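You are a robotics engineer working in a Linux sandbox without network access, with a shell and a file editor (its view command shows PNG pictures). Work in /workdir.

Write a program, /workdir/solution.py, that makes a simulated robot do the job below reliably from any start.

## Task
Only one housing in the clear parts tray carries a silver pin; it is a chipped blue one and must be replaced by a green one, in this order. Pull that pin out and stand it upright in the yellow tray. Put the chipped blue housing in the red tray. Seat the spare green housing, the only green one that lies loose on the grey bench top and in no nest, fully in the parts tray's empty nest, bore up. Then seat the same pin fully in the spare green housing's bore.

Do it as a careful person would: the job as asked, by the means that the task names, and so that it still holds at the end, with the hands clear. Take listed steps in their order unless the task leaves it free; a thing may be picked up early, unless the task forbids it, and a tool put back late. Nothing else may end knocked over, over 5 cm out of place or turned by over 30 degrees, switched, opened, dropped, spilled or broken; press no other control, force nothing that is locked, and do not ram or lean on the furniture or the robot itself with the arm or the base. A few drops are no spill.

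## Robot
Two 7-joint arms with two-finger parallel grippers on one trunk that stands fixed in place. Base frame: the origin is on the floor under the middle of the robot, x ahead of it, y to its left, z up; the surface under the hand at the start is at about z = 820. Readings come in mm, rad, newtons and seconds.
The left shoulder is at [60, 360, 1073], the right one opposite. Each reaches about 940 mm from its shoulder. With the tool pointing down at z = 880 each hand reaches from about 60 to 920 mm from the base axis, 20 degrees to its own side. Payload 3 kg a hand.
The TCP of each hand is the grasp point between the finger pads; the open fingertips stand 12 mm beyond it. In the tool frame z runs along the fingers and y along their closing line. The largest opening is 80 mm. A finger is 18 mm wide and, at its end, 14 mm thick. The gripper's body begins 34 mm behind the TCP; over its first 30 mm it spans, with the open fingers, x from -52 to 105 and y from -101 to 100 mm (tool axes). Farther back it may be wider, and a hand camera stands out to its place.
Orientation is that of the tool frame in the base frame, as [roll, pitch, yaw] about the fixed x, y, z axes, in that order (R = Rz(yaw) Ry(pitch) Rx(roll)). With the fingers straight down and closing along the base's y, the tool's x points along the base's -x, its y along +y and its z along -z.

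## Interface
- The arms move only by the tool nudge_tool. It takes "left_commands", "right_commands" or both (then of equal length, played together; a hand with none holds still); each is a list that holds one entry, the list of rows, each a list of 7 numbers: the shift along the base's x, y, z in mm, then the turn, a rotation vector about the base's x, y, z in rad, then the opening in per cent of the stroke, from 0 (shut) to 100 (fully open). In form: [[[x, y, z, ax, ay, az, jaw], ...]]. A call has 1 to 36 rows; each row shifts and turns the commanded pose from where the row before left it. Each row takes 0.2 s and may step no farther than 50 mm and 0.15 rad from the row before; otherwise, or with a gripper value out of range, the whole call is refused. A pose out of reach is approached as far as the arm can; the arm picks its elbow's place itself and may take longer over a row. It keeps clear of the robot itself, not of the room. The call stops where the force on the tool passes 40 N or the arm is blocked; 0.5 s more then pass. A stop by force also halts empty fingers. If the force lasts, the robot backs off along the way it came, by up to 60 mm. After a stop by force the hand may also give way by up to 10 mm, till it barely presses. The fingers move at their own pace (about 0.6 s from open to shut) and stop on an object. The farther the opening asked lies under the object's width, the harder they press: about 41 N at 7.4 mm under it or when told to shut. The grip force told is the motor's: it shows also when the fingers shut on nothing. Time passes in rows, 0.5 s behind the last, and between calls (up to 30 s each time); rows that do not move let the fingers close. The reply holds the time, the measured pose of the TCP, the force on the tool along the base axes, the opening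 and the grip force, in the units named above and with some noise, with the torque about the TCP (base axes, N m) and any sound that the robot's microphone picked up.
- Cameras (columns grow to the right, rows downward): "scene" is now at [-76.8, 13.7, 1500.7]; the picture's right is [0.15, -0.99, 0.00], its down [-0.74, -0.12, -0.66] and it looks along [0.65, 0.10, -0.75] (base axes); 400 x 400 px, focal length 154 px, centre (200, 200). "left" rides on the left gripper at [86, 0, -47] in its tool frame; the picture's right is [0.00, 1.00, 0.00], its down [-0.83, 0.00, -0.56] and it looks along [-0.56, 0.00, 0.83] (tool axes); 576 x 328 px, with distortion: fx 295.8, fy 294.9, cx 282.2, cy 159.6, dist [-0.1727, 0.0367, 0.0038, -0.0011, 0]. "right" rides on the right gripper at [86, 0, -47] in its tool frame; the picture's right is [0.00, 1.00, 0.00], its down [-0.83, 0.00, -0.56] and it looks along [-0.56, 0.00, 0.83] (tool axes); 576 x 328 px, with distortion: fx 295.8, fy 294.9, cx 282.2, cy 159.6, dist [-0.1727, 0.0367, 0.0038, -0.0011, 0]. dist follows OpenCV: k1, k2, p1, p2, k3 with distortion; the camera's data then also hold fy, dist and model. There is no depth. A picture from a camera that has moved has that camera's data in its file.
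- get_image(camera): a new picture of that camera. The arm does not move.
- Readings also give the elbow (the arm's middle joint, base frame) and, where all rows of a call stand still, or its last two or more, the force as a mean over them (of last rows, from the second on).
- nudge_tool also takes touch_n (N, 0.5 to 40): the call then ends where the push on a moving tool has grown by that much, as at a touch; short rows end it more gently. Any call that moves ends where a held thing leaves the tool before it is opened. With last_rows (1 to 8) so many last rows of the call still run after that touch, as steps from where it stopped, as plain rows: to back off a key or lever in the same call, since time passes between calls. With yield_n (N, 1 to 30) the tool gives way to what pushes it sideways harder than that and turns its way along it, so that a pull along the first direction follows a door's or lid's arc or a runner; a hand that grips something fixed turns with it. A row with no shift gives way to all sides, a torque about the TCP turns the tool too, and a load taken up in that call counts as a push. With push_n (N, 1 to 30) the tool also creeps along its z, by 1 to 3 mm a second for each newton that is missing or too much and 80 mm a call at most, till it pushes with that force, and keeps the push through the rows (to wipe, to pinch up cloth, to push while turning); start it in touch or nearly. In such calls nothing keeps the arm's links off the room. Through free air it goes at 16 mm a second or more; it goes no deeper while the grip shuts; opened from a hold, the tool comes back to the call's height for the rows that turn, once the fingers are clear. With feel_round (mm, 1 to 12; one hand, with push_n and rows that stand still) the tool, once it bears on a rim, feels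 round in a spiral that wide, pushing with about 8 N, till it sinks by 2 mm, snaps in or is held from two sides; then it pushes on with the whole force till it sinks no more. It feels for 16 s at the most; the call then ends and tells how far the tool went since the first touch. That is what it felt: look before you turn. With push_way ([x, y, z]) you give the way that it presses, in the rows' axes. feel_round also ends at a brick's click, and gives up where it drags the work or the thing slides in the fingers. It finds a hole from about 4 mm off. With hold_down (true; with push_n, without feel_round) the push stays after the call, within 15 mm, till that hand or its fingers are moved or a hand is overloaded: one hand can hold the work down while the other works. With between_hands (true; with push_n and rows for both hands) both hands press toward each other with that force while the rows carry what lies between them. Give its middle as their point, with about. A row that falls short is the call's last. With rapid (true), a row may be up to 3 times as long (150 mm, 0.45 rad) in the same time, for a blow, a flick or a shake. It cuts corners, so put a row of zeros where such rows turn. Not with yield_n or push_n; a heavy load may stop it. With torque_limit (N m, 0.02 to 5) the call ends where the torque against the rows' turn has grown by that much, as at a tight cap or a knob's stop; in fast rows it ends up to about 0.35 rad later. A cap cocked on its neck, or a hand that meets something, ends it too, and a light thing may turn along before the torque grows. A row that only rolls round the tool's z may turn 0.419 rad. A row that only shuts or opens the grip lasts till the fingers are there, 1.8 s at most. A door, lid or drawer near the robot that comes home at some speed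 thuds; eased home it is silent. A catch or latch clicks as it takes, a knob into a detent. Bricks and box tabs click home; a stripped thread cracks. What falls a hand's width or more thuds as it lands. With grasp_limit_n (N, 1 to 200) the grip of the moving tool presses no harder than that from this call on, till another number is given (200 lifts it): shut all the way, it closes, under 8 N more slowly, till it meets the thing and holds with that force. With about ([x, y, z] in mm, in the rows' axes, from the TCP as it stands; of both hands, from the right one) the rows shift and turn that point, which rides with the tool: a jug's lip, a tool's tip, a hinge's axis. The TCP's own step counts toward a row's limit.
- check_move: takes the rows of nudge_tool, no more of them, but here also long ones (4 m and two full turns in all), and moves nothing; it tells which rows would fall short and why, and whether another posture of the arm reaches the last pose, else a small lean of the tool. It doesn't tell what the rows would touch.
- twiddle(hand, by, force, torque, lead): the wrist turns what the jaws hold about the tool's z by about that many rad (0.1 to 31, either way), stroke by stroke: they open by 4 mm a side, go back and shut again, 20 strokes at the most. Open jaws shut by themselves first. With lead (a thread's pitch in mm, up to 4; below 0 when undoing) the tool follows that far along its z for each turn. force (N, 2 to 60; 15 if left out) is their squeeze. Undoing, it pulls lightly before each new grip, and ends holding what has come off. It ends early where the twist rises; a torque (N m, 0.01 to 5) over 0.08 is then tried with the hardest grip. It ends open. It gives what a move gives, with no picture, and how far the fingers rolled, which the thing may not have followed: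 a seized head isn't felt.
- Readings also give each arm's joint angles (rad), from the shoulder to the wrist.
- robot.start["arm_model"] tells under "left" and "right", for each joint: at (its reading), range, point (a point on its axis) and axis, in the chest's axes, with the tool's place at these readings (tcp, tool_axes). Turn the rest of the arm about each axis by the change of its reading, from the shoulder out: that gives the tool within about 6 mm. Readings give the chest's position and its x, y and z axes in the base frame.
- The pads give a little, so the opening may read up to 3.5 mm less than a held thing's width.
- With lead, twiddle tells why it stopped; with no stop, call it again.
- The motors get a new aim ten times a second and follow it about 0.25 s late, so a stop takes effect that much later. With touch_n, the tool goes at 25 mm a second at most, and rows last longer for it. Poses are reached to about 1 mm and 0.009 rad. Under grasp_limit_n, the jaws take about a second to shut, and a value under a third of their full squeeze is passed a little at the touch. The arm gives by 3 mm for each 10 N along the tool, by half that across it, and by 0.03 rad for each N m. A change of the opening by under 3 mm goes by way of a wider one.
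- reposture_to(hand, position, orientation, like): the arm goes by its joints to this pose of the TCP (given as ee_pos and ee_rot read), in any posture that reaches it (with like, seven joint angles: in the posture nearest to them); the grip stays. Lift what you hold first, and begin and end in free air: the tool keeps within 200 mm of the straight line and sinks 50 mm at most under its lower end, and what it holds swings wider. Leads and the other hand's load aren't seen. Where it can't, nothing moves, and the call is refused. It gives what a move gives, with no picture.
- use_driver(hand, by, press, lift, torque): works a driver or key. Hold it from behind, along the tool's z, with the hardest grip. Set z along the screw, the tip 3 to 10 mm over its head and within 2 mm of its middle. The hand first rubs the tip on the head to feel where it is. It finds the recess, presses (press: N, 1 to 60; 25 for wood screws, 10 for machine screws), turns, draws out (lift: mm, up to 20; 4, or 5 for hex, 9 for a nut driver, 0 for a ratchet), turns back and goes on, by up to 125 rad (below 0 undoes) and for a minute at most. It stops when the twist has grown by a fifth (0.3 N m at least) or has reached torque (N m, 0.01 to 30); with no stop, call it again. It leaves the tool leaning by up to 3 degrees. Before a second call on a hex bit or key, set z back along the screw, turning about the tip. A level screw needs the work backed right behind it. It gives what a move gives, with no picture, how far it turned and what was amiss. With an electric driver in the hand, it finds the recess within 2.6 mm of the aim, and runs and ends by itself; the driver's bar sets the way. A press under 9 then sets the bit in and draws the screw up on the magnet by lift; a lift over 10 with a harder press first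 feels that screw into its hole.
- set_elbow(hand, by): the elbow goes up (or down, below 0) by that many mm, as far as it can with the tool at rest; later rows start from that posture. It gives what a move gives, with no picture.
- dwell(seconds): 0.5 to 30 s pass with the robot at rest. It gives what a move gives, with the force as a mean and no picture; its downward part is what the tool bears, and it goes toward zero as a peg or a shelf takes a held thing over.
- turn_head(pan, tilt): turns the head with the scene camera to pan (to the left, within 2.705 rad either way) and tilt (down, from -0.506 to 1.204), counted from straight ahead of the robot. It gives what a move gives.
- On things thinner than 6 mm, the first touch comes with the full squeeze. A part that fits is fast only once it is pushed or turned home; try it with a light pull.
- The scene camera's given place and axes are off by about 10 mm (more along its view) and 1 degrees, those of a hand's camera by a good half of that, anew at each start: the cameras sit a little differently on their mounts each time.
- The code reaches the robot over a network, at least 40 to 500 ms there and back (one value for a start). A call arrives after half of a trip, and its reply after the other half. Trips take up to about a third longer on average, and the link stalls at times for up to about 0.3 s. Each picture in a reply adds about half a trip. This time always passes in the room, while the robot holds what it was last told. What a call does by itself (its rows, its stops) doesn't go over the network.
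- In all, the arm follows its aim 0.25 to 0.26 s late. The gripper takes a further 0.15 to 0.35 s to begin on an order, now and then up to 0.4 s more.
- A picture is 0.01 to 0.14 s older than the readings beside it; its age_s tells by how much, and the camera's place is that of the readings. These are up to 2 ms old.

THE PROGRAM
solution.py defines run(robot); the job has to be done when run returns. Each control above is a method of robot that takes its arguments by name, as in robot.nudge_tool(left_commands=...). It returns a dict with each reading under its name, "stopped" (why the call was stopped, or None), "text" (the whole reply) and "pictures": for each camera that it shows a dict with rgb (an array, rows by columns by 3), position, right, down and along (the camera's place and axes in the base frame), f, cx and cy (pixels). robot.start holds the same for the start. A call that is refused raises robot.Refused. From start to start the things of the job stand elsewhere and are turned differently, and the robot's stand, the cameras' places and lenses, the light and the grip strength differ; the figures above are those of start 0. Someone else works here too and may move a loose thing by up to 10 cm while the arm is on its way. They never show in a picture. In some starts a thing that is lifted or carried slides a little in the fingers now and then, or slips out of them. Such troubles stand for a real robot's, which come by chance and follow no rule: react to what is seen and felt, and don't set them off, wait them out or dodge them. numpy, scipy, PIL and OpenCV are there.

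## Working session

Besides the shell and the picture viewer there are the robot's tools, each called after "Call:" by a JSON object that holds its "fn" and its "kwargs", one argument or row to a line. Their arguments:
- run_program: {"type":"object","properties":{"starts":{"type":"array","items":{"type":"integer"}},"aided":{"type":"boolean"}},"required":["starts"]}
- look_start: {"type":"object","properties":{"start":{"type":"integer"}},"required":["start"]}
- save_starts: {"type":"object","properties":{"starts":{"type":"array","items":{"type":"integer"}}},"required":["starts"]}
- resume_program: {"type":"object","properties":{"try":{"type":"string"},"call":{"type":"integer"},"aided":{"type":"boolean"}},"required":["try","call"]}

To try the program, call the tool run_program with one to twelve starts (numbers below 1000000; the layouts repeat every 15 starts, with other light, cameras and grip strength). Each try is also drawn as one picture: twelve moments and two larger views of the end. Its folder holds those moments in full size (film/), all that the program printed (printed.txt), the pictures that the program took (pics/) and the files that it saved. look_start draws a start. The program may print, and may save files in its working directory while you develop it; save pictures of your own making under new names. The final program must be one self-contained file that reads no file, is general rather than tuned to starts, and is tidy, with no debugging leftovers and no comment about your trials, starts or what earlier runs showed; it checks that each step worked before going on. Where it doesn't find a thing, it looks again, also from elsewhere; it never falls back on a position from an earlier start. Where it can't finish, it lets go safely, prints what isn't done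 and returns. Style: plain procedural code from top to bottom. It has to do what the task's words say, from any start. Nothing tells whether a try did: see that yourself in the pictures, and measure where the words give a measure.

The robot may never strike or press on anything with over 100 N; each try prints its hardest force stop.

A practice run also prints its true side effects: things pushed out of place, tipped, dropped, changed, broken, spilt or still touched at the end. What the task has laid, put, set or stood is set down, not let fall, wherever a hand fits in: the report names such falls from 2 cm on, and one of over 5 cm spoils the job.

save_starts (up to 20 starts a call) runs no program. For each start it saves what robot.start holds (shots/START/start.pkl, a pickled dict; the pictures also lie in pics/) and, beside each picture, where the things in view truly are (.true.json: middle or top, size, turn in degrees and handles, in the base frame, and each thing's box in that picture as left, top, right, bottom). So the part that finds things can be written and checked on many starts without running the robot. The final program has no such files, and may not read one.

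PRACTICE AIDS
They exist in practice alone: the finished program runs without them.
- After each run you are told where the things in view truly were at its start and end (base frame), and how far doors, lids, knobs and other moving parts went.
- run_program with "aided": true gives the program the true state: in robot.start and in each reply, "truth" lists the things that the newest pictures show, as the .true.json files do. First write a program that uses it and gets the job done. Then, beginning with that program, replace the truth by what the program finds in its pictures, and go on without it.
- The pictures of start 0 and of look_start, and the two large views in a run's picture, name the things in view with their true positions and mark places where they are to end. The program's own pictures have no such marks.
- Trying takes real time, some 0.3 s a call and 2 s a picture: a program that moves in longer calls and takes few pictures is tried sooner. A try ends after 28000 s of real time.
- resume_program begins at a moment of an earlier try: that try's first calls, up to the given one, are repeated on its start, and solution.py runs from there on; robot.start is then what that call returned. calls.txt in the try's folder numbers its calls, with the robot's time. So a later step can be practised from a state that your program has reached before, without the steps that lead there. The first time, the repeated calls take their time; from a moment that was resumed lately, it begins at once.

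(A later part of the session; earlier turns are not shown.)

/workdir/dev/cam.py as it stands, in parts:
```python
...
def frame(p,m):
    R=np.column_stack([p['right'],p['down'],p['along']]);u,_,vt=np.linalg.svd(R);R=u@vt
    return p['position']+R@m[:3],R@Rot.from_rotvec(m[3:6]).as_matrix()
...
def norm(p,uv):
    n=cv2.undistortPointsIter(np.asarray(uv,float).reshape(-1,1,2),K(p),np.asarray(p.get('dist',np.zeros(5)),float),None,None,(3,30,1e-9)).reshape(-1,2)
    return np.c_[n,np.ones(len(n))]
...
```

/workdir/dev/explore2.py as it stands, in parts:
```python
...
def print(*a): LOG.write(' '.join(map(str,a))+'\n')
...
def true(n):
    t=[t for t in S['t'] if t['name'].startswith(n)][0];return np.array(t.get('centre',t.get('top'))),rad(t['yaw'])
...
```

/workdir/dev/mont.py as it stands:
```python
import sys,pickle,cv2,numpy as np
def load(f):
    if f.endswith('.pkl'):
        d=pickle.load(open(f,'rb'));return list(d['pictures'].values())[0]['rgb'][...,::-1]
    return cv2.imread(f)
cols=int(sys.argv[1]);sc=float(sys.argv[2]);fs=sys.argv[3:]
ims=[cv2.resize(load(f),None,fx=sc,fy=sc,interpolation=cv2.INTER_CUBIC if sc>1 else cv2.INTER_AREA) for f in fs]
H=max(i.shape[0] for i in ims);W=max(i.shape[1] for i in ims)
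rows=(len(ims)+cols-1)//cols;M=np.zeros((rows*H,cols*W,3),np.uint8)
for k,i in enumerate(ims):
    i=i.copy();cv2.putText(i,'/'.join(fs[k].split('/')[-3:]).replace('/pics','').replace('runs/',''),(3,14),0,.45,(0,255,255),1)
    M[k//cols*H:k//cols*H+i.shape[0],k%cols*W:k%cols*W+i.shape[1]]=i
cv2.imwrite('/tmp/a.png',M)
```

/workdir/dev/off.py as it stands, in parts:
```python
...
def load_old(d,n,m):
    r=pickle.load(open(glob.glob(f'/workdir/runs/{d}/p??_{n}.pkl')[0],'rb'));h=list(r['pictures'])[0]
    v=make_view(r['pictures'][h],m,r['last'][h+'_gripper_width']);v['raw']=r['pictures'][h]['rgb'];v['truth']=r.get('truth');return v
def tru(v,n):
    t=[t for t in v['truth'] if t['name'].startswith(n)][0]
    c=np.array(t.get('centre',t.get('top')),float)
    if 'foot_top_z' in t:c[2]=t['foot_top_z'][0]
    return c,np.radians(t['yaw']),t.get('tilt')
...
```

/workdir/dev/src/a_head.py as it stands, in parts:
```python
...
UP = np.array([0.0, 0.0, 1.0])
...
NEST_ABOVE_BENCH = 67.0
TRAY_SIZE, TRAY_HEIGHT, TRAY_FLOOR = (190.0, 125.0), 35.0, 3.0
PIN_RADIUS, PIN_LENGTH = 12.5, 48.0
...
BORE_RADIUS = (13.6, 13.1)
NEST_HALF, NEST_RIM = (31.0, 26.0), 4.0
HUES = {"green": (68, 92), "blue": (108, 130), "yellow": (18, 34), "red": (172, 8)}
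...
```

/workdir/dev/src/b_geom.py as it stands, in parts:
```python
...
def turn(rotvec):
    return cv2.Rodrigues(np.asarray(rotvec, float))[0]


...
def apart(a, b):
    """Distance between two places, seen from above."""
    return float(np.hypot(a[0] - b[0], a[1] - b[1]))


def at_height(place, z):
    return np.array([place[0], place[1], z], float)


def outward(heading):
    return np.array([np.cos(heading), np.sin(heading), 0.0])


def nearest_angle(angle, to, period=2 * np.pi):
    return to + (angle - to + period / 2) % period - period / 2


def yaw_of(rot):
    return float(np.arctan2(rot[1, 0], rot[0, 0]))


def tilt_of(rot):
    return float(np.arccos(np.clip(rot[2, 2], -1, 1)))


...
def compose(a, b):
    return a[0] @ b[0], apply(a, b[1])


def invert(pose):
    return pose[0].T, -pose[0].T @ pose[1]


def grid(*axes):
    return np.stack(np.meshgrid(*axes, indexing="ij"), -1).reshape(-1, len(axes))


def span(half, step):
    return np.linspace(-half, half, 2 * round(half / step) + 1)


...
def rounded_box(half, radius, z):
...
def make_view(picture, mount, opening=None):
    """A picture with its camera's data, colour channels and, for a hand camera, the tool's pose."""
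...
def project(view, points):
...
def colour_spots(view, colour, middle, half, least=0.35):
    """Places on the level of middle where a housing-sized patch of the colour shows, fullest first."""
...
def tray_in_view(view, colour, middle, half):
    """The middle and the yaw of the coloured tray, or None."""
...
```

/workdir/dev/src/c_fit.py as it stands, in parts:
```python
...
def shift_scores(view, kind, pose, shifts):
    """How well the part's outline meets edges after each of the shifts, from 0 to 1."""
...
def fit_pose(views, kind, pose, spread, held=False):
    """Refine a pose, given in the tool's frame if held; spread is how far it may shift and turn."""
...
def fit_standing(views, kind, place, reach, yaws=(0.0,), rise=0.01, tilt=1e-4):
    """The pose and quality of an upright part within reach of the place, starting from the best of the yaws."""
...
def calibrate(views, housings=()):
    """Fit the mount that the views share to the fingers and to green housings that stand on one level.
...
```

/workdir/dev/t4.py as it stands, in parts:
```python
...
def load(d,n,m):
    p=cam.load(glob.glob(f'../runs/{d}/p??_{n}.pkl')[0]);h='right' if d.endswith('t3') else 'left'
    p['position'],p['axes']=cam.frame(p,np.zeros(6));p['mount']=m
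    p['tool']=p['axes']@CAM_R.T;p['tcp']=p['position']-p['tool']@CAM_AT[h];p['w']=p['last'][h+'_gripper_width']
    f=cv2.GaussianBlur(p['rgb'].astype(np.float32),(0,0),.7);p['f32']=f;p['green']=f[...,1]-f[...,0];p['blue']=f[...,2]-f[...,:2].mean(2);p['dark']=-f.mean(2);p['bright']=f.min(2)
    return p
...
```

View /tmp/a.png

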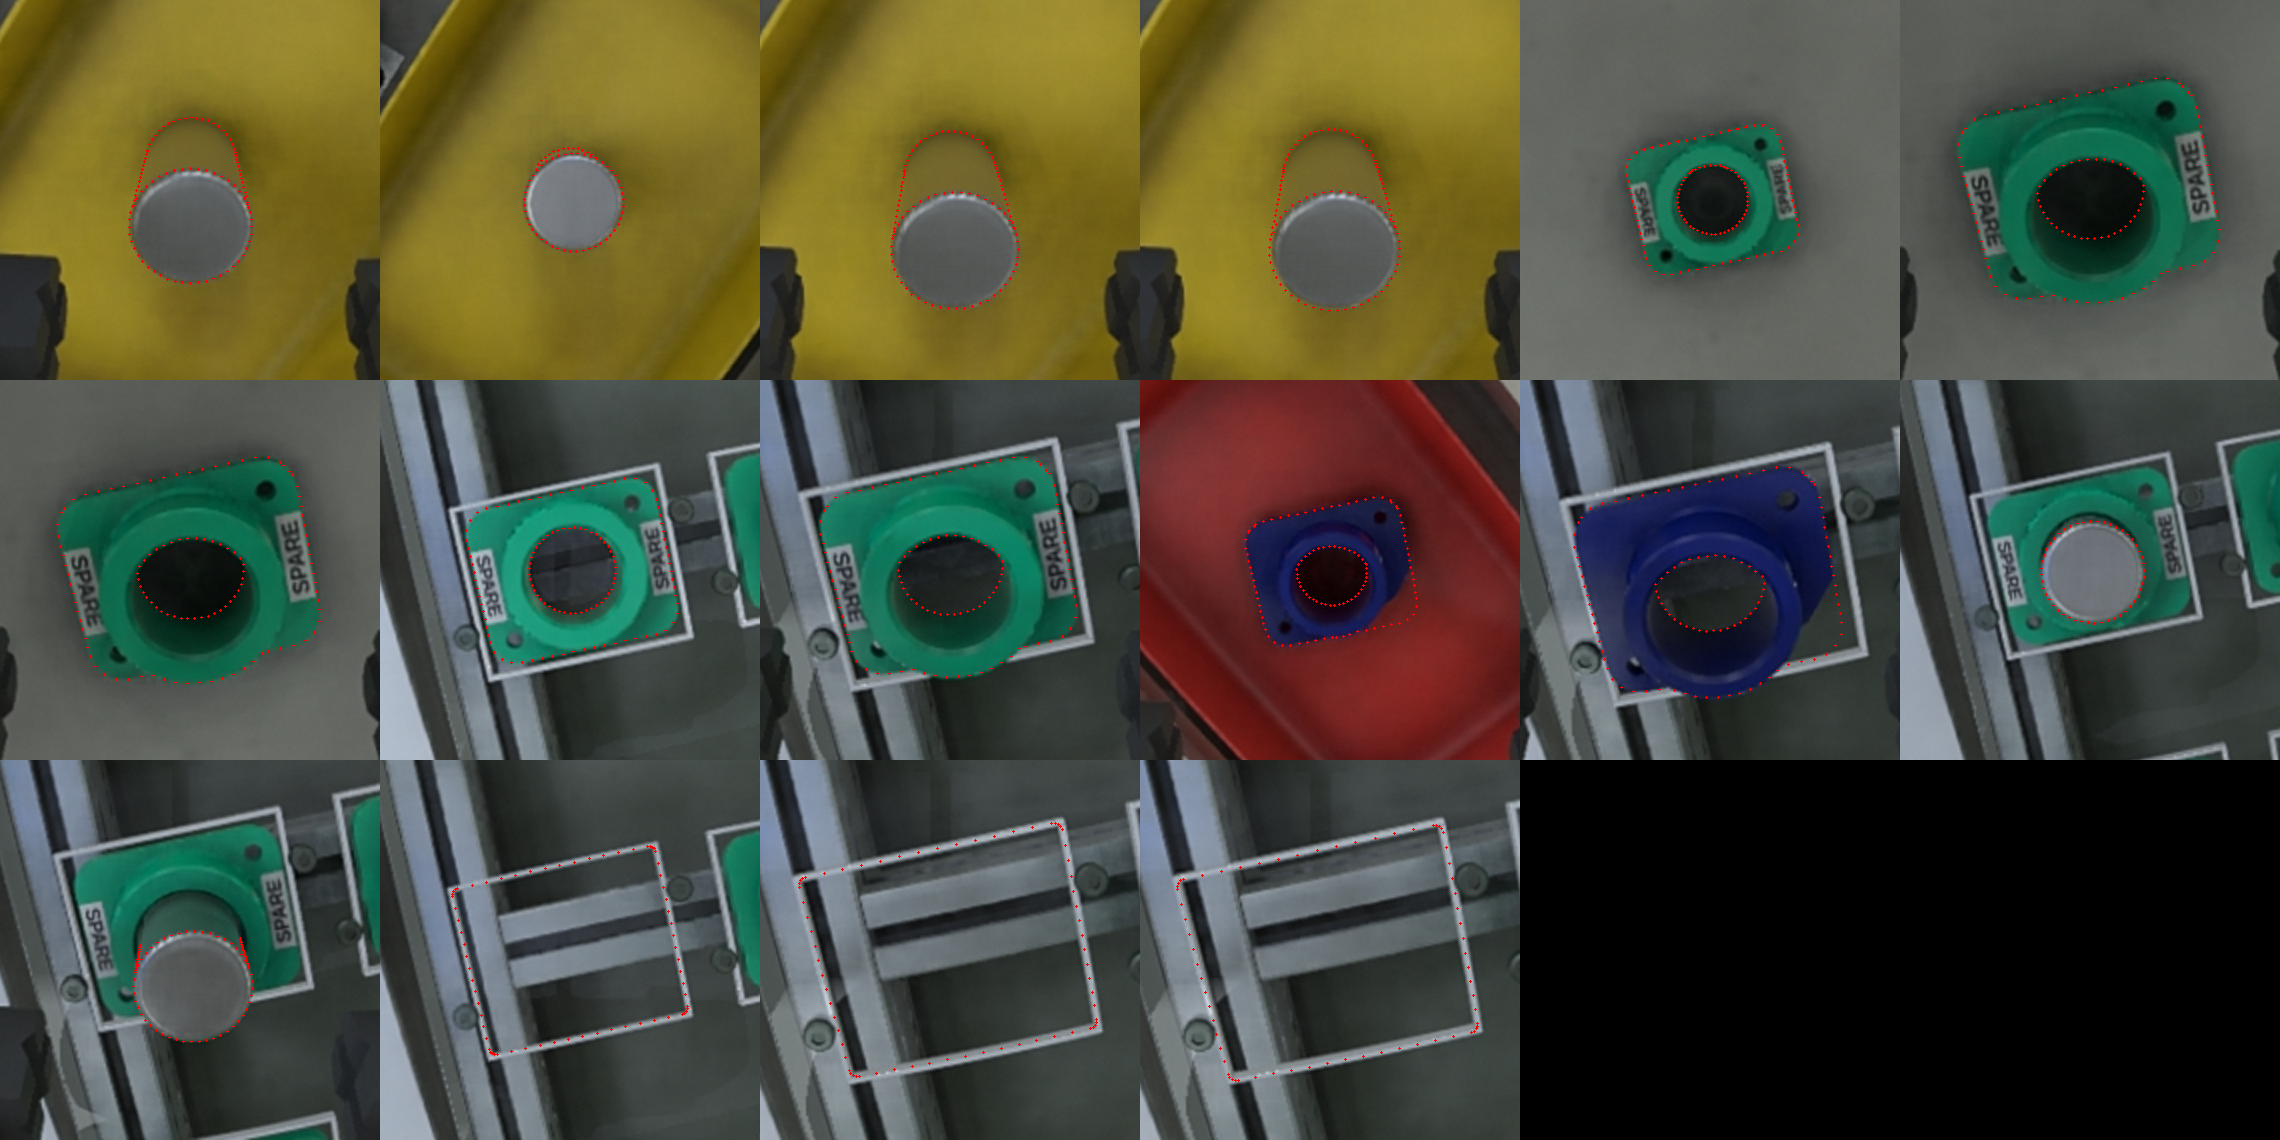

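```bash
cd /workdir/dev; cat > t10.py <<'E'
from off import *
M=pickle.load(open('m3.pkl','rb'))
for hx,hy,z in [(31,26,4),(31,26,5.3),(31.4,26.4,4),(31.6,26.6,3),(31.25,26.25,4.5),(31.75,26.75,4),(31.75,26.75,2.5),(31.5,26.5,3.5)]:
    LOOPS['nest']=[rounded_box((hx,hy),2.0,z)];o=[]
    for d in M:
        V=[load_old(d,n,M[d]) for n in('e1','e2')];c,yaw,_=tru(V[-1],'middle')
        p,q=fit_pose(V,'nest',(turn(UP*yaw),c),[5,5,3,1e-4,1e-4,.1]);o.append([*(p[1]-c),q])
    print(hx,hy,z,np.mean(o,0),np.std(o,0))
# hues
for s in range(15):
    st=pickle.load(open(f'../shots/{s}/start.pkl','rb'));row=[]
    for cam in('scene','left','right'):
        v=make_view(st['pictures'][cam],np.zeros(6));h,sa,va=cv2.split(v['hsv'])
        if cam!='scene':continue
        import json
        T=json.load(open(f'../shots/{s}/pics/000_scene.true.json'))['things']
        for t in T:
            if t['name'][:4] in('hold','reje','spar'):
                c=np.array(t.get('centre',t.get('top')),float);u=project(v,c+([18,0,5] if t['name'][0]=='s' else 0)).round().astype(int)
                row.append((t['name'][:4],c[:2].astype(int).tolist(),int(t['yaw']),v['hsv'][u[1],u[0]].tolist()))
            if t['name'].startswith('middle'):row.insert(0,t['top'][1])
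    print(s,*row)
E
python3 t10.py
```

```text
31 26 4 [ 0.08 -0.15  1.39  0.88] [0.48 0.47 0.52 0.06]
31 26 5.3 [ 0.08 -0.15  0.1   0.88] [0.49 0.47 0.52 0.07]
31.4 26.4 4 [-0.08 -0.19 -0.26  0.96] [0.41 0.37 0.34 0.03]
31.6 26.6 3 [-0.22 -0.22 -0.14  0.96] [0.38 0.33 0.27 0.02]
31.25 26.25 4.5 [-0.03 -0.18 -0.12  0.95] [0.44 0.41 0.41 0.03]
31.75 26.75 4 [-0.35 -0.24 -1.8   0.95] [0.38 0.31 0.26 0.03]
31.75 26.75 2.5 [-0.35 -0.24 -0.31  0.95] [0.38 0.31 0.26 0.03]
31.5 26.5 3.5 [-0.14 -0.2  -0.19  0.96] [0.4  0.35 0.29 0.02]
0 129.0 ('hold', [453, 167], -88, [23, 183, 198]) ('reje', [590, -135], -90, [2, 167, 179]) ('spar', [277, 145], -66, [76, 164, 121])
1 79.0 ('hold', [590, 95], -90, [24, 180, 197]) ('reje', [590, -185], -90, [2, 189, 166]) ('spar', [350, 176], -42, [30, 28, 146])
2 129.0 ('hold', [590, 145], -90, [23, 161, 200]) ('reje', [590, -135], -90, [1, 182, 174]) ('spar', [378, 95], -67, [71, 70, 153])
3 -71.0 ('hold', [400, 3], -164, [24, 188, 220]) ('reje', [590, -335], -90, [1, 185, 194]) ('spar', [350, -228], -118, [76, 183, 85])
4 129.0 ('hold', [590, 145], -90, [24, 163, 195]) ('reje', [590, -135], -90, [1, 172, 166]) ('spar', [302, -97], -77, [76, 145, 60])
5 129.0 ('hold', [395, 208], -44, [26, 190, 235]) ('reje', [590, -135], -90, [1, 176, 193]) ('spar', [438, -27], 84, [77, 123, 166]) ('hold', [395, 208], -44, [26, 191, 234])
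6 129.0 ('hold', [590, 145], -90, [24, 168, 214]) ('reje', [616, -139], -88, [1, 186, 177]) ('spar', [374, 155], -51, [72, 69, 160])
7 129.0 ('hold', [590, 145], -90, [23, 167, 189]) ('reje', [590, -135], -90, [1, 185, 161]) ('spar', [342, -19], -51, [46, 29, 131]) ('hold', [590, 145], -90, [24, 173, 180])
8 179.0 ('hold', [590, 195], -90, [23, 171, 194]) ('reje', [590, -85], -90, [1, 179, 158]) ('spar', [422, -103], 7, [77, 154, 96]) ('hold', [590, 195], -90, [23, 172, 190])
9 29.0 ('hold', [590, 45], -90, [24, 178, 215]) ('reje', [590, -235], -90, [1, 178, 195]) ('spar', [246, 97], 19, [77, 201, 66])
10 129.0 ('hold', [590, 145], -90, [22, 160, 214]) ('reje', [590, -135], -90, [2, 181, 183]) ('spar', [280, 219], 127, [70, 62, 164])
11 179.0 ('hold', [590, 195], -90, [25, 164, 202]) ('reje', [590, -85], -90, [1, 183, 155]) ('spar', [339, -149], 53, [33, 22, 126])
12 179.0 ('hold', [590, 195], -90, [21, 171, 219]) ('reje', [590, -85], -90, [2, 188, 180]) ('spar', [369, 63], 113, [75, 178, 106])
13 129.0 ('hold', [590, 145], -90, [21, 170, 245]) ('reje', [590, -135], -90, [2, 193, 205]) ('spar', [294, 43], 138, [27, 43, 165])
14 79.0 ('hold', [590, 95], -90, [25, 176, 177]) ('reje', [590, -185], -90, [1, 181, 156]) ('spar', [316, 27], -139, [79, 183, 78]) ('hold', [590, 95], -90, [25, 176, 177])
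```

```bash
cd /workdir/dev; sed -i 's/NEST_HALF, NEST_RIM = (31.0, 26.0), 4.0/NEST_HALF, NEST_RIM = (31.4, 26.4), 3.8/; s/(190.0, 125.0), 35.0, 3.0/(190.0, 125.0), 35.0, 4.0/' src/a_head.py
cat >> src/a_head.py <<'E'
SIDE = {"left": 1, "right": -1}
SHOULDER = np.array([60.0, 360.0, 1073.0])
PARK = np.array([340.0, 510.0, 1130.0])
LEAN = np.radians(29)
TRAVEL_Z, CARRY_Z = 975.0, 930.0
GRIP_HEIGHT = {"green": 20.0, "blue": 21.0, "pin": 41.0}
GRIP_WIDTH = {"green": 39.3, "blue": 35.5, "pin": 24.3}
ATTEMPTS = 5
E
cat > src/d_move.py <<'E'


# ---------------------------------------------------------------- moving a hand

def hand_rot(heading, lean):
    """The tool's orientation with the fingers leaning toward the heading, and the camera on that side."""
    return turn(UP * heading) @ turn([0.0, -lean, 0.0]) @ np.diag([1.0, -1.0, -1.0])


def reading(job, name):
    return job["reply"][job["hand"] + "_" + name]


def arm(job):
    return job["arms"][job["hand"]]


def hand_pose(job):
    """The tool's orientation, place, heading and lean as measured."""
    rot = Rotation.from_euler("xyz", reading(job, "ee_rot")).as_matrix()
    heading = nearest_angle(np.arctan2(rot[0, 1], -rot[1, 1]), arm(job)["heading"])
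    return rot, reading(job, "ee_pos") + arm(job)["offset"], heading, np.arctan2(rot[2, 0], -rot[2, 2])


def radial(job, place):
    """The heading from the shoulder to the place."""
    return float(np.arctan2(place[1] - SIDE[job["hand"]] * SHOULDER[1], place[0] - SHOULDER[0]))


def rows_to(job, waypoints, step):
    """Rows that take the tool straight through waypoints given as (place, heading, lean)."""
    rot, *last = hand_pose(job)
    rows = []
    for point in waypoints:
        shift, swing, nod = [new - old for new, old in zip(point, last)]
        count = int(max(np.linalg.norm(shift) / step, np.hypot(swing, nod) / 0.125)) + 1
        for k in range(1, count + 1):
            new = hand_rot(last[1] + swing * k / count, last[2] + nod * k / count)
            rows.append([*shift / count, *Rotation.from_matrix(new @ rot.T).as_rotvec(), arm(job)["jaw"]])
            rot = new
        last = point
    return np.array(rows).tolist()


def play(job, rows, **options):
    """Play rows on the working hand. Returns whether they ended at a touch; any other stop is an error."""
    for first in range(0, len(rows), 36):
        commands = {job["hand"] + "_commands": [rows[first:first + 36]]}
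        job["reply"] = job["robot"].nudge_tool(**commands, **options)
        arm(job)["heading"] += sum(row[5] for row in rows[first:first + 36]) / 2
        arm(job)["heading"] = hand_pose(job)[2]
        stopped = job["reply"]["stopped"]
        if job["held"] and reading(job, "gripper_width") < 10:
            part, job["held"] = job["held"], None
            part.update(pose=None, last_seen=hand_pose(job)[1])
            raise RuntimeError(f"the {part['name']} slipped out of the fingers")
        if stopped and "as much as was asked" in stopped:
            return True
        if stopped:
            raise RuntimeError(stopped)
    return False


def move(job, place, heading=None, lean=None, step=30.0, **options):
    _, _, old_heading, old_lean = hand_pose(job)
    point = (place, old_heading if heading is None else heading, old_lean if lean is None else lean)
    return play(job, rows_to(job, [point], step), **options)


def settle(job, place, heading, lean, within=0.5):
    """Go to a pose close by, and make up for what the arm misses it by."""
    for _ in range(4):
        move(job, place, heading, lean, step=15.0)
        if apart(hand_pose(job)[1], place) < within:
            break
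    if np.linalg.norm(hand_pose(job)[1] - place) > 4:
        raise RuntimeError("the hand does not reach its place")


def set_jaw(job, opening):
    """Open the fingers to so many mm, or shut them."""
    arm(job)["jaw"] = float(np.clip(opening / 0.8, 0, 100))
    play(job, [[0.0] * 6 + [arm(job)["jaw"]]] * 2)


def route(job, place, heading, lean):
    """Waypoints that go over everything on the bench, and enter or leave the station from its front."""
    _, start, old_heading, old_lean = hand_pose(job)
    z = CARRY_Z + GRIP_HEIGHT[job["held"]["kind"]] if job["held"] else TRAVEL_Z
    points = [(at_height(start, z), old_heading, old_lean)] if start[2] < z - 3 else []
    if job["nest"]:
        front, edge = job["nest"][1][:2] + (-330, 20)
        if (start[0] - front) * (place[0] - front) < 0:
            y = start[1] + (place[1] - start[1]) * (front - start[0]) / (place[0] - start[0])
            inside = (heading, lean) if place[0] > front else (old_heading, old_lean)
            points.append((np.array([front, min(y, edge), max(z, min(start[2], place[2]))]), *inside))
    if place[2] < z - 3:
        points.append((at_height(place, z), heading, lean))
    return points + [(place, heading, lean)]


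def travel(job, place, heading, lean=LEAN):
    play(job, rows_to(job, route(job, place, heading, lean), 30.0 if job["held"] else 45.0))


def in_reach(job, waypoints):
    rows = rows_to(job, waypoints, 500.0)
    rows = [rows[0]] + np.add.reduceat(rows[1:], np.arange(0, len(rows) - 1, 1)).tolist()
    return "every row is in reach" in job["robot"].check_move(**{job["hand"] + "_commands": [rows]})["text"]


def park(job):
    """Take the working hand to its side, out of the head camera's sight of the bench."""
    side = SIDE[job["hand"]]
    _, _, heading, lean = hand_pose(job)
    travel(job, PARK * (1, side, 1), side * max(side * heading, np.pi / 4), lean)


def look(job):
    """A view from the working hand's camera. It also ties the tool's readings to that camera."""
    picture = job["robot"].get_image(camera=job["hand"])["pictures"][job["hand"]]
    view = make_view(picture, arm(job)["mount"], reading(job, "gripper_width"))
    arm(job)["offset"] = view["tool"][1] - reading(job, "ee_pos")
    return view


def look_down_on(job, place, heading, height=110.0):
    travel(job, place + UP * height - 45 * outward(heading), heading)
    return look(job)


def look_over_bench(job):
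    """A view from the head camera."""
    park(job)
    return make_view(job["robot"].get_image(camera="scene")["pictures"]["scene"], np.zeros(6))
E
grep -n "check_move" -A6 /workdir/solution.py | head -40; head -c 1500 /workdir/runs/006_start9/log.txt
```

```text
68:                r=robot.check_move(left_commands=[rows_to('left',[([x,y,960],rad(a),T),([x,y,841],rad(a),T)])])
69-                t=r['text'];o+='.' if 'short' in t or 'not ' in t else '#'
70-                if len(texts)<6 and t[:25] not in texts: texts.add(t[:25]);print('   TEXT',x,y,a,r)
71-            print('MAP',x,y,o)
72-    for k in range(4):
73-        r=robot.dwell(seconds=.5);S['r']=r;q=robot.get_image(camera='left');print('still',r['left_ee_pos'],q['pictures']['left']['position'])
74-    for d in ([.5,0,0],[.5,0,0],[0,.5,0],[0,.5,0],[-.5,-.5,0],[0,0,-2],[0,0,-2],[0,0,-2],[0,0,-2]):
3.8 go r [ 330. -520. 1120.] err [-2.1 -1.1  0.5] [1. 1. 3.]  q [ 0.18 -1.05 -0.52  2.7  -0.6   1.35 -2.1 ] F [0.5, -0.3, -0.2] w 79.8 0.1 []
7.8 go l [ 380.  420. 1120.] err [-0.7 -0.8 -1.9] [-1. -1. -1.]  q [ 0.19 -0.85 -0.25  2.68 -0.36  1.23 -1.97] F [-0.8, 0.1, -0.7] w 79.9 0.0 []
11.8 go l [520.  80. 980.] err [-2.5 -0.4  1. ] [ 1.  4. -1.]  q [ 0.49 -0.02  0.04  2.46 -0.74  0.36 -1.95] F [-0.5, -0.7, 0.1] w 79.9 0.0 []
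   TEXT 230 -260 -60 {'stopped': None, 'text': 'every row is in reach', 'every row is in reach': '', 'pictures': {}}
   TEXT 230 -260 -20 {'stopped': None, 'text': 'left hand would fall short: row 8 (row 8: the arm would meet the other arm; short by 60.0 mm and 0.0 rad; no clear posture reaches the last pose from here; it does with the tool turned by [-0.209, -0.122, -0.087] rad about the base axes)', 'left hand would fall short': 'row 8 (row 8: the arm would meet the other arm; short by 60.0 mm and 0.0 rad; no clear posture reaches the last pose from here; it does with the tool turned by [-0.209, -0.122, -0.087] rad about the base axes)', 'pictures': {}}
MAP 230 -260 ##......#########..
MAP 230 -100 ##################.
MAP 230 60 .#################.
MAP 230 150 .....##########....
MAP 230 220 .......########....
MAP 230 300 .........#####.....
MAP 290 -260 ##################.
MAP 290 -100 ##################.
MAP 290 60 ###################
MAP 290 150 ....#############..
MAP 290 220 ......##########...
MAP 290 300 .......#########...
MAP 360 -260 #######
```

```bash
cd /workdir; sed -n 40,67p solution.py; grep -n "park" -B3 -A3 solution.py | head -30; cd dev; python3 mont.py 1 2.5 ../runs/006_start9/p01_park.pkl
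```

```text
    S['t']=r.get('truth');S['n']+=1
    pickle.dump(dict(r),open('p%02d_%s.pkl'%(S['n'],name),'wb'))
    if S['t']:
        p,R=pose(cam if cam!='scene' else 'left')
        print('   snap',S['n'],name,'tcp',p,[(t['name'][:5],t['centre'],t['yaw'],t['tilt']) for t in S['t'] if t['name'][:5] in('short','chipp','spare')])
    return r
def true(n):
    t=[t for t in S['t'] if t['name'].startswith(n)][0];return np.array(t.get('centre',t.get('top'))),rad(t['yaw'])
def near(a,b,per=np.pi): return b+(a-b+per/2)%per-per/2

def rows_to(h,way):
    p0,a0,t0=S['cmd'][h];rows=[]
    for p,psi,th in way:
        p=np.array(p,float);n=int(max(1,np.ceil(np.linalg.norm(p-p0)/80),np.ceil(np.hypot(psi-a0,th-t0)/.3)))
        Rs=[tool(a0+(psi-a0)*k/n,t0+(th-t0)*k/n) for k in range(n+1)]
        rows+=[[*map(float,(p-p0)/n),*map(float,Rot.from_matrix(Rs[k+1]@Rs[k].T).as_rotvec()),100] for k in range(n)];p0,a0,t0=p,psi,th
    return rows
def run(robot):
    init(robot);T=rad(28)
    go(robot,'right',[330,-520,1120],rad(-60),rad(10))
    go(robot,'left',[380,420,1120],rad(60),rad(10))
    r=robot.turn_head(pan=0,tilt=.8);snap(robot,'scene','park')
    go(robot,'left',[520,80,980],0,T)
    texts=set()
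    for x in (230,290,360,440):
        for y in (-260,-100,60,150,220,300):
            o=''
            for a in range(-60,301,20):
58-    init(robot);T=rad(28)
59-    go(robot,'right',[330,-520,1120],rad(-60),rad(10))
60-    go(robot,'left',[380,420,1120],rad(60),rad(10))
61:    r=robot.turn_head(pan=0,tilt=.8);snap(robot,'scene','park')
62-    go(robot,'left',[520,80,980],0,T)
63-    texts=set()
64-    for x in (230,290,360,440):
```

View /tmp/a.png

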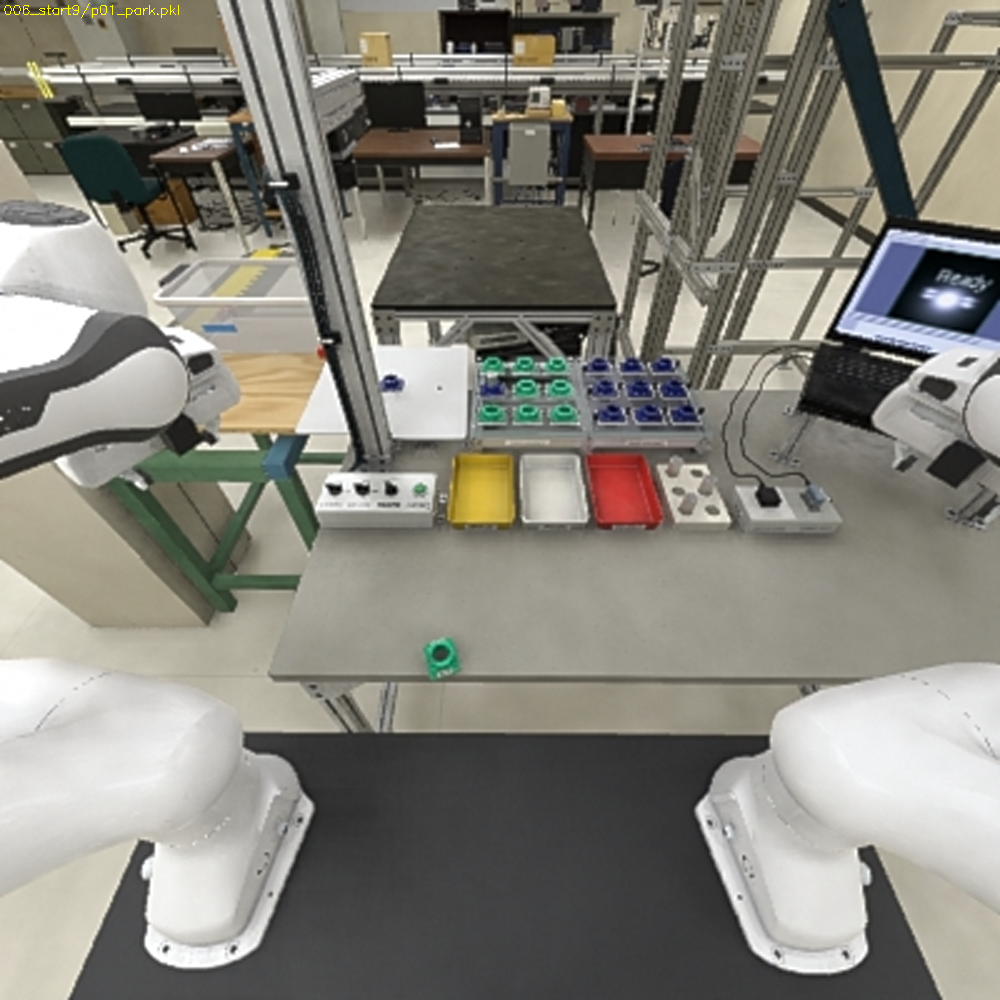

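```bash
cd /workdir/dev; python3 - <<'E'
s=open('src/d_move.py').read()
a=s.index('def in_reach');b=s.index('def look(job)')
s=s[:a]+'''def in_reach(job, waypoints):
    rows = rows_to(job, waypoints, 150.0, 0.4)
    return "every row is in reach" in job["robot"].check_move(**{job["hand"] + "_commands": [rows]})["text"]


def park(job):
    """Take the working hand to its side, out of the head camera's sight of the bench."""
    side = SIDE[job["hand"]]
    if apart(hand_pose(job)[1], PARK * (1, side, 1)) > 20:
        travel(job, PARK * (1, side, 1), side * np.pi / 3)


def use_hand(job, hand):
    if hand != job["hand"]:
        park(job)
        job["hand"] = hand


'''+s[b:]
s=s.replace('def rows_to(job, waypoints, step):','def rows_to(job, waypoints, step, angle=0.125):').replace('nod) / 0.125','nod) / angle')
open('src/d_move.py','w').write(s)
E
cat > src/e_find.py <<'E'


# ---------------------------------------------------------------- finding things

ALL_YAWS = np.radians(np.arange(0, 180, 15))


def neighbours(spot, spots):
    return sum(20 < apart(spot, other) < 135 for other in spots)


def blue_candidates(scene):
    """Blue housings in the parts tray, those among green ones first."""
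    middle = np.array([800.0, 0.0, BENCH_Z + NEST_ABOVE_BENCH + 10])
    greens, blues = [colour_spots(scene, colour, middle, 540.0, 0.12) for colour in ("green", "blue")]
    nested = [spot for spot in blues if neighbours(spot, greens + blues) > 1]
    return sorted(nested, key=lambda spot: neighbours(spot, blues) - neighbours(spot, greens))


def inspect(job, spot):
    """Look at a blue housing from close by. If it carries a pin, measure it, the pin and their nest."""
    use_hand(job, "left" if spot[1] > -20 else "right")
    heading, level = radial(job, spot), BENCH_Z + NEST_ABOVE_BENCH
    views = [look_down_on(job, at_height(spot, level), heading, 180.0)]
    calibrate(views)
    spots = colour_spots(views[0], "blue", spot, 60.0, 0.2)
    if not spots:
        return False
    place = at_height(min(spots, key=lambda other: apart(other, spot)), level)
    place = fit_standing(views, "seated pin", place, 16.0)[0][1]
    views.append(look_down_on(job, place, heading))
    travel(job, place + UP * 78, heading)
    views.append(look(job))
    greens = [fit_standing(views[:1], "green", at_height(other, level), 10.0, ALL_YAWS)
              for other in colour_spots(views[0], "green", place + UP * 10, 120.0)]
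    level, _ = calibrate(views, [pose for pose, quality in greens if quality > 0.4])
    pin, pin_quality = fit_standing(views, "seated pin", at_height(place, level), 6.0)
    nest, nest_quality = fit_standing(views[1:], "nest", pin[1], 4.0, ALL_YAWS)
    if min(pin_quality, nest_quality) < 0.45:
        return False
    job["nest"] = nest
    job["pin"].update(pose=pin, last_seen=pin[1])
    job["blue"].update(pose=nest, last_seen=nest[1])
    return True


def find_pinned_housing(job):
    for hand in ("right", "left"):
        use_hand(job, hand)
    job["robot"].turn_head(pan=job["pan"], tilt=0.8)
    job["pan"] = 0.2 - job["pan"]
    job["scene"] = look_over_bench(job)
    if not any(inspect(job, spot) for spot in blue_candidates(job["scene"])[:3]):
        raise RuntimeError("no blue housing with a pin in it was found")


def find_tray(job, colour):
    """Bring the hand over the tray and return the middle of its floor."""
    bench = np.array([480.0, 0.0, BENCH_Z])
    tray = job["trays"].get(colour) or tray_in_view(job["scene"], colour, bench, 560.0)
    for _ in range(5):
        if tray is None:
            job["scene"] = look_over_bench(job)
            tray = tray_in_view(job["scene"], colour, bench, 560.0)
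            continue
        aimed, heading = tray[0], tray_heading(job, tray)
        view = look_down_on(job, aimed, heading, 150.0)
        tray = job["trays"][colour] = tray_in_view(view, colour, aimed, 240.0)
        if tray and apart(tray[0], aimed) < 45 and abs(tray_heading(job, tray) - heading) < 0.2:
            return tray[0]
    raise RuntimeError(f"the {colour} tray was not found")


def tray_heading(job, tray):
    """A heading at which the ends of the gripper's body stay over the tray, not over what stands beside it."""
    across = nearest_angle(tray[1] + np.pi / 2, radial(job, tray[0]) - 0.2, np.pi)
    return across + np.clip(radial(job, tray[0]) - across, -0.7, 0.7)


def in_nest(job, place):
    return apart(place, job["nest"][1]) < 8


def looks_like(job, part, place):
    return "seated pin" if part["kind"] == "pin" and in_nest(job, place) else part["kind"]


def find_on_bench(job, part):
    """Look for a loose housing round where it was last seen, else where the head camera shows its colour."""
    front = np.array([job["nest"][1][0] - 500, 0.0, BENCH_Z + 10])
    for fresh in (False, True):
        if fresh:
            job["scene"] = look_over_bench(job)
        spots = [spot for spot in colour_spots(job["scene"], part["kind"], front, 420.0, 0.1)
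                 if spot[0] < front[0] + 330 and spot[0] > 200 and spot[1] < job["nest"][1][1] + 380]
        for spot in spots[:2]:
            view = look_down_on(job, at_height(spot, BENCH_Z), radial(job, spot) + SIDE[job["hand"]] * 0.6, 200.0)
            for other in colour_spots(view, part["kind"], spot, 150.0):
                pose, quality = fit_standing([view], part["kind"], at_height(other, BENCH_Z), 10.0, ALL_YAWS)
                if quality > 0.35:
                    return pose
    raise RuntimeError(f"the {part['name']} was not found")


def locate(job, part):
    """Find a part whose place is not known."""
    if part["kind"] == "green" and part["last_seen"] is None:
        part["pose"] = find_on_bench(job, part)
    else:
        job["scene"] = look_over_bench(job)
        raise RuntimeError(f"the {part['name']} was not found")
E
cat > src/f_job.py <<'E'


# ---------------------------------------------------------------- handling parts

def grasp_heading(job, part):
    """A heading to take the part with; the spare must then fit the nest with the hand reaching outward."""
    rot, place = part["pose"]
    straight = radial(job, place)
    if part["kind"] != "green":
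        tray = job["trays"].get("yellow")
        return tray_heading(job, tray) if tray and apart(tray[0], place) < 100 else straight
    fitting = radial(job, job["nest"][1]) + yaw_of(rot) - yaw_of(job["nest"][0])
    best = nearest_angle(fitting, straight + SIDE[job["hand"]] * 0.7 * (not in_nest(job, place)), np.pi)
    for heading in best + np.array([0.0, 0.2, -0.2, np.pi, -np.pi]):
        if in_reach(job, route(job, place + UP * GRIP_HEIGHT["green"], heading, LEAN)):
            return heading
    raise RuntimeError(f"the {part['name']} is out of reach")


def look_again(job, part, reach):
    """Refine a standing part's pose in a new view; its place is forgotten if it is no longer there."""
    rot, place = part["pose"]
    pose, quality = fit_standing([look(job)], looks_like(job, part, place), place, reach, [yaw_of(rot)])
    if quality < 0.35:
        part["pose"] = None
        raise RuntimeError(f"the {part['name']} is no longer where it was")
    part["pose"] = pose
    return pose[1] + UP * GRIP_HEIGHT[part["kind"]]


def pick(job, part):
    """Take the part from above, unless it is in the hand already."""
    if job["held"] is part:
        return
    if part["pose"] is None:
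        locate(job, part)
    kind, heading = part["kind"], grasp_heading(job, part)
    arm(job)["jaw"] = (GRIP_WIDTH[kind] + 26) / 0.8
    travel(job, part["pose"][1] + UP * (GRIP_HEIGHT[kind] + 37), heading)
    grip = look_again(job, part, 10.0)
    settle(job, grip + UP * 26, heading, LEAN, 1.5)
    if move(job, grip, heading, LEAN, step=5.0, touch_n=8):
        raise RuntimeError(f"the hand met something on its way down to the {part['name']}")
    settle(job, look_again(job, part, 4.0), heading, LEAN, 0.8)
    set_jaw(job, 0)
    if abs(reading(job, "gripper_width") - GRIP_WIDTH[kind]) > 2.5:
        set_jaw(job, GRIP_WIDTH[kind] + 26)
        raise RuntimeError(f"the fingers did not shut on the {part['name']}")
    tool = hand_pose(job)[:2]
    rot, foot = compose(invert(tool), part["pose"])
    part.update(grasp=(rot, foot * (1, 0, 1)), pose=None)
    job["held"] = part
    move(job, tool[1] + UP * 30, heading, LEAN, step=8.0)


def look_in_hand(job):
    """Measure how the held part sits in the fingers now, and return its pose in the base frame."""
    part, view = job["held"], look(job)
    rot, foot = part["grasp"]
    shifts = grid(span(14.0, 1.0), [0.0], span(14.0, 1.0))
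    nods = [turn([0.0, angle, 0.0]) for angle in span(0.24, 0.06)]
    scores = np.array([shift_scores(view, part["kind"], compose(view["tool"], (nod @ rot, nod @ foot)),
                                    shifts @ view["tool"][0].T) for nod in nods])
    n, s = np.unravel_index(scores.argmax(), scores.shape)
    fits = [fit_pose([view], part["kind"], guess, [3, 1, 3, 0.015, 0.1, 0.05], held=True)
            for guess in ((rot, foot), (nods[n] @ rot, nods[n] @ foot + shifts[s]))]
    grasp, quality = fits[int(fits[1][1] > fits[0][1] + 0.05)]
    if quality > 0.4:
        part["grasp"] = grasp
    return compose(view["tool"], part["grasp"])


def hand_for(job, place, yaw=None):
    """The hand's place, heading and lean that hold the part upright with its foot at the place."""
    rot, foot = job["held"]["grasp"]
    heading, lean = hand_pose(job)[2], np.arctan2(rot[0, 2], -rot[2, 2])
    if yaw is not None:
        heading = nearest_angle(yaw - yaw_of(hand_rot(0.0, lean) @ rot), heading, np.pi)
    return place - hand_rot(heading, lean) @ foot, heading, lean


def lower(job, place, rim=0.0, yaw=None):
    """Lower the held part till it stands at the place, passing a rim of that height. Returns its pose."""
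    for _ in range(3):
        move(job, *hand_for(job, place + UP * (rim + 16), yaw), step=20.0)
        look_in_hand(job)
        if rim:
            settle(job, *hand_for(job, place + UP * (rim + 6), yaw), within=0.8)
            look_in_hand(job)
            settle(job, *hand_for(job, place + UP * (rim + 2.5), yaw), within=0.4)
        touched = press_down(job, place)
        pose = look_in_hand(job)
        if rim and pose[1][2] > place[2] + 2.2:
            play(job, [[0.0] * 7] * 2, push_n=10, push_way=[0, 0, -1], feel_round=4)
            touched = press_down(job, place)
            pose = look_in_hand(job)
        if touched and pose[1][2] < place[2] + (2.2 if rim else 4.0) and tilt_of(pose[0]) < 0.1:
            return pose
        move(job, hand_pose(job)[1] + UP * (rim + 10), step=8.0)
    raise RuntimeError(f"the {job['held']['name']} does not go all the way down")


def press_down(job, place):
    """Go straight down till the held part touches, at most a little below the place."""
    drop = compose(hand_pose(job)[:2], job["held"]["grasp"])[1][2] - place[2] + 7
    return play(job, [[0.0, 0.0, -2.5, 0.0, 0.0, 0.0, 0.0]] * max(int(drop / 2.5), 2), touch_n=4)


def let_go(job, pose):
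    """Open the fingers, rise, and measure from two views how the part stands."""
    part, job["held"] = job["held"], None
    part["last_seen"] = pose[1]
    set_jaw(job, GRIP_WIDTH[part["kind"]] + 22)
    _, place, heading, lean = hand_pose(job)
    move(job, place + UP * 40, heading, lean, step=12.0)
    views = [look(job), look_down_on(job, pose[1], heading)]
    kind = looks_like(job, part, pose[1])
    found, quality = fit_standing(views, kind, pose[1], 4.0, [yaw_of(pose[0])], 3.0, 1e-4 if "pin" in kind else 0.05)
    if quality < 0.35:
        raise RuntimeError(f"the {part['name']} does not stand where it was set down")
    part["pose"] = found
    return found


# ---------------------------------------------------------------- the job

def put_in_tray(job, part, colour):
    pick(job, part)
    floor = find_tray(job, colour)
    travel(job, *hand_for(job, floor + UP * 60))
    _, place = let_go(job, lower(job, floor))
    tray = job["trays"][colour]
    if apart(place, tray[0]) > 30 or abs(place[2] - floor[2]) > 5:
        raise RuntimeError(f"the {part['name']} does not stand on the floor of the {colour} tray")
    part["pose"] = (part["pose"][0], at_height(place, floor[2]))


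def stand_pin_in_yellow_tray(job):
    put_in_tray(job, job["pin"], "yellow")


def put_blue_in_red_tray(job):
    put_in_tray(job, job["blue"], "red")


def look_at_nest(job, kind, pose):
    """Measure the nest, or the housing in it, past the part in the hand."""
    view = look_down_on(job, pose[1], radial(job, pose[1]), 100.0)
    found, quality = fit_standing([view], kind, pose[1], 5.0, [yaw_of(pose[0])])
    if quality < 0.35:
        raise RuntimeError("the nest is not as it should be")
    return found


def seat_green_in_nest(job):
    pick(job, job["green"])
    nest = job["nest"] = look_at_nest(job, "nest", job["nest"])
    look_in_hand(job)
    rot, place = let_go(job, lower(job, nest[1], NEST_RIM, yaw_of(nest[0])))
    if apart(place, nest[1]) > 3.5 or place[2] > nest[1][2] + 2.2 or tilt_of(rot) > 0.055:
        raise RuntimeError("the spare does not lie flat in the nest")
    job["green"]["pose"] = (turn(UP * yaw_of(rot)), at_height(place, nest[1][2]))


def seat_pin_in_green(job):
    pick(job, job["pin"])
    bore = look_at_nest(job, "green", job["green"]["pose"])[1]
    look_in_hand(job)
    _, place = let_go(job, lower(job, bore, HEIGHT["green"]))
    if apart(place, bore) > 4 or place[2] > bore[2] + 3:
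        raise RuntimeError("the pin is not all the way in the bore")


STEPS = [("finding the housing with the pin", find_pinned_housing),
         ("standing the pin in the yellow tray", stand_pin_in_yellow_tray),
         ("putting the chipped housing in the red tray", put_blue_in_red_tray),
         ("seating the spare housing in the nest", seat_green_in_nest),
         ("seating the pin in the spare housing", seat_pin_in_green)]


def attempt(job, words, step, tries):
    for _ in range(tries):
        try:
            step(job)
            return True
        except (RuntimeError, job["robot"].Refused) as trouble:
            print(f"{words}: {trouble}")
    return False


def clear_hands(job):
    """Set down what is still held, and take the hand away from the work."""
    if job["held"]:
        place = np.array([job["nest"][1][0] - 500, job["nest"][1][1] - 150, BENCH_Z])
        travel(job, place + UP * 90, radial(job, place))
        move(job, place + UP * 16, step=3.0, touch_n=4)
        job["held"] = None
        set_jaw(job, 80)
    park(job)


def run(robot):
    job = {"robot": robot, "reply": robot.start, "hand": "right", "held": None, "nest": None, "trays": {}, "pan": 0.0,
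           "arms": {hand: {"mount": np.zeros(6), "offset": np.zeros(3), "heading": side * np.pi, "jaw": 100.0}
                    for hand, side in SIDE.items()}}
    for kind, name in (("pin", "pin"), ("blue", "chipped housing"), ("green", "spare housing")):
        job[kind] = {"kind": kind, "name": name, "pose": None, "last_seen": None}
    left = list(STEPS)
    while left and attempt(job, *left[0], ATTEMPTS):
        left.pop(0)
    attempt(job, "clearing the hands", clear_hands, 3)
    print("Not done: " + "; ".join(words for words, _ in left) if left else "The job is done.")
E
cat > debug_tail.py <<'E'


# ---- dev only
import pickle as _pk, sys as _sys, traceback as _tb, builtins as _bi
np.set_printoptions(precision=1, suppress=True, linewidth=200)
_LOG = open('log.txt', 'w', buffering=1)
_S = {'n': 0, 'call': 0, 'truth': None, 'clock': 0}
def _log(*a): _LOG.write(' '.join(map(str, a)) + '\n')
def print(*a): _log('PRINT', *a); _bi.print('%.0f' % _S['clock'], *a)
def _who():
    return '>'.join(f.name for f in _tb.extract_stack()[:-2] if f.name in globals() and not f.name.startswith('_') and f.name not in ('run', 'attempt', 'play'))[-70:]
def _things():
    return ' '.join('%s%s y%s t%s' % (t['name'][:5], [round(x) for x in t['centre']], t['yaw'], t['tilt']) for t in _S['truth'] or [] if t['name'][:5] in ('short', 'chipp', 'spare'))
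class _Robot:
    def __init__(s, r): s.r = r; s.start = r.start; s.Refused = r.Refused
    def __getattr__(s, name):
        def call(**kw):
            _S['call'] += 1
            r = getattr(s.r, name)(**kw); job = _S.get('job')
            if r.get('truth'): _S['truth'] = r['truth']
            _S['clock'] = r.get('clock', _S['clock'])
            if name == 'get_image':
                _S['n'] += 1; h = job['hand']
                _pk.dump(dict(pictures=r['pictures'], truth=r.get('truth'), last={k: v for k, v in job['reply'].items() if k not in ('pictures', 'truth', 'arm_model')}, mount=job['arms'][h]['mount'].copy(), who=_who()), open('p%03d.pkl' % _S['n'], 'wb'))
                _log('#%d   PIC %d' % (_S['call'], _S['n']), _who(), _things() if r.get('truth') else '')
            elif name == 'nudge_tool':
                h = job['hand']; rows = np.array(kw[h + '_commands'][0]); e = r[h + '_ee_rot']
                _log('#%d %.1f' % (_S['call'], r['clock']), _who(), h[0], len(rows), np.array(r[h + '_ee_pos']), 'miss', np.array(r[h + '_ee_pos']) - job['reply'][h + '_ee_pos'] - rows[:, :3].sum(0), 'h%.1f l%.1f' % (np.degrees(e[2]), -np.degrees(e[1])), 'F', r[h + '_contact_force'], 'w', r[h + '_gripper_width'], (r['stopped'] or '')[:90], [l for l in r['text'].split('\n') if not l.startswith(('left', 'right', 'chest', 'head', 'clock', 'stopped'))] or '')
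            else:
                _log('#%d' % _S['call'], name, r['text'][:160] if name == 'check_move' else '')
            return r
        return call
def _wrap(name):
    f = globals()[name]
    def g(*a, **k):
        r = f(*a, **k)
        if name == 'fit_pose':
            p = compose(a[0][0]['tool'], r[0]) if k.get('held') else r[0]
            _log('        fit', a[1], 'x%d' % len(a[0]), p[1], 'yaw %.1f tilt %.1f q %.2f' % (np.degrees(yaw_of(p[0])), np.degrees(tilt_of(p[0])), r[1]), r[0][1] if k.get('held') else '')
        elif name == 'calibrate': _log('        cal z %.1f q %.2f' % r, a[0][0]['mount'][:3], a[0][0]['mount'][3:] * 1e3)
        else: _log('       ', name, [x for x in a if isinstance(x, str)], str(r).replace('array', '')[:300])
        return r
    globals()[name] = g
for _n in ('fit_pose', 'calibrate', 'tray_in_view', 'blue_candidates'): _wrap(_n)
_attempt = attempt
def attempt(job, *a):
    _S['job'] = job
    return _attempt(job, *a)
_run = run
def run(robot):
    try: _run(_Robot(robot))
    except Exception: _log(_tb.format_exc()); raise
E
cat > build.sh <<'E'
#!/bin/sh
cd /workdir/dev; cat src/*.py > /workdir/solution.py
[ "$1" = final ] || cat debug_tail.py >> /workdir/solution.py
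[ -n "$2" ] && cat "$2" >> /workdir/solution.py
python3 -m pyflakes /workdir/solution.py 2>/dev/null; python3 -c "import ast;ast.parse(open('/workdir/solution.py').read())"; wc -l /workdir/solution.py
E
chmod +x build.sh; ./build.sh
cat > t11.py <<'E'
from off import *
r=pickle.load(open('../runs/006_start9/p01_park.pkl','rb'));v=make_view(r['pictures']['scene'],np.zeros(6))
t=time.time();print(np.array(blue_candidates(v)),time.time()-t)
for c in('yellow','red'):t=time.time();print(tray_in_view(v,c,np.array([480.,0,820]),560.),time.time()-t)
print(np.array(colour_spots(v,'green',np.array([371.,0,830]),420.,.1)))
M=pickle.load(open('m3.pkl','rb'))
for d in('004_start2','005_start3','005_start11'):
    V=[load_old(d,n,M[d]) for n in('b1','b2')];c=tru(V[0],'chip')[0]
    print(fit_standing(V,'seated pin',c,16.)[1],fit_standing(V[:1],'seated pin',c,16.)[1])
E
python3 t11.py
```

```text
915 /workdir/solution.py
[[ 899.   21.  897.]
 [1013. -255.  897.]
 [ 797. -252.  897.]
 [1016. -423.  897.]
 [ 797. -417.  897.]
 [ 902. -255.  897.]
 [1013. -342.  897.]
 [ 902. -420.  897.]
 [ 800. -336.  897.]
 [ 902. -336.  897.]] 0.5110290050506592
(array([604.,  36., 824.]), np.float64(0.0)) 0.9819478988647461
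(array([ 604., -252.,  824.]), np.float64(0.0)) 1.0676965713500977
[[251.  93. 830.]]
0.5723519921302795 0.9556445479393005
0.32584431767463684 0.4237590730190277
0.5375345945358276 0.9873502850532532
```

```bash
cd /workdir/dev; sed -i 's/if min(pin_quality, nest_quality) < 0.45:/if pin_quality < 0.65 or nest_quality < 0.45:/' src/e_find.py; ./build.sh
```

```text
915 /workdir/solution.py
```

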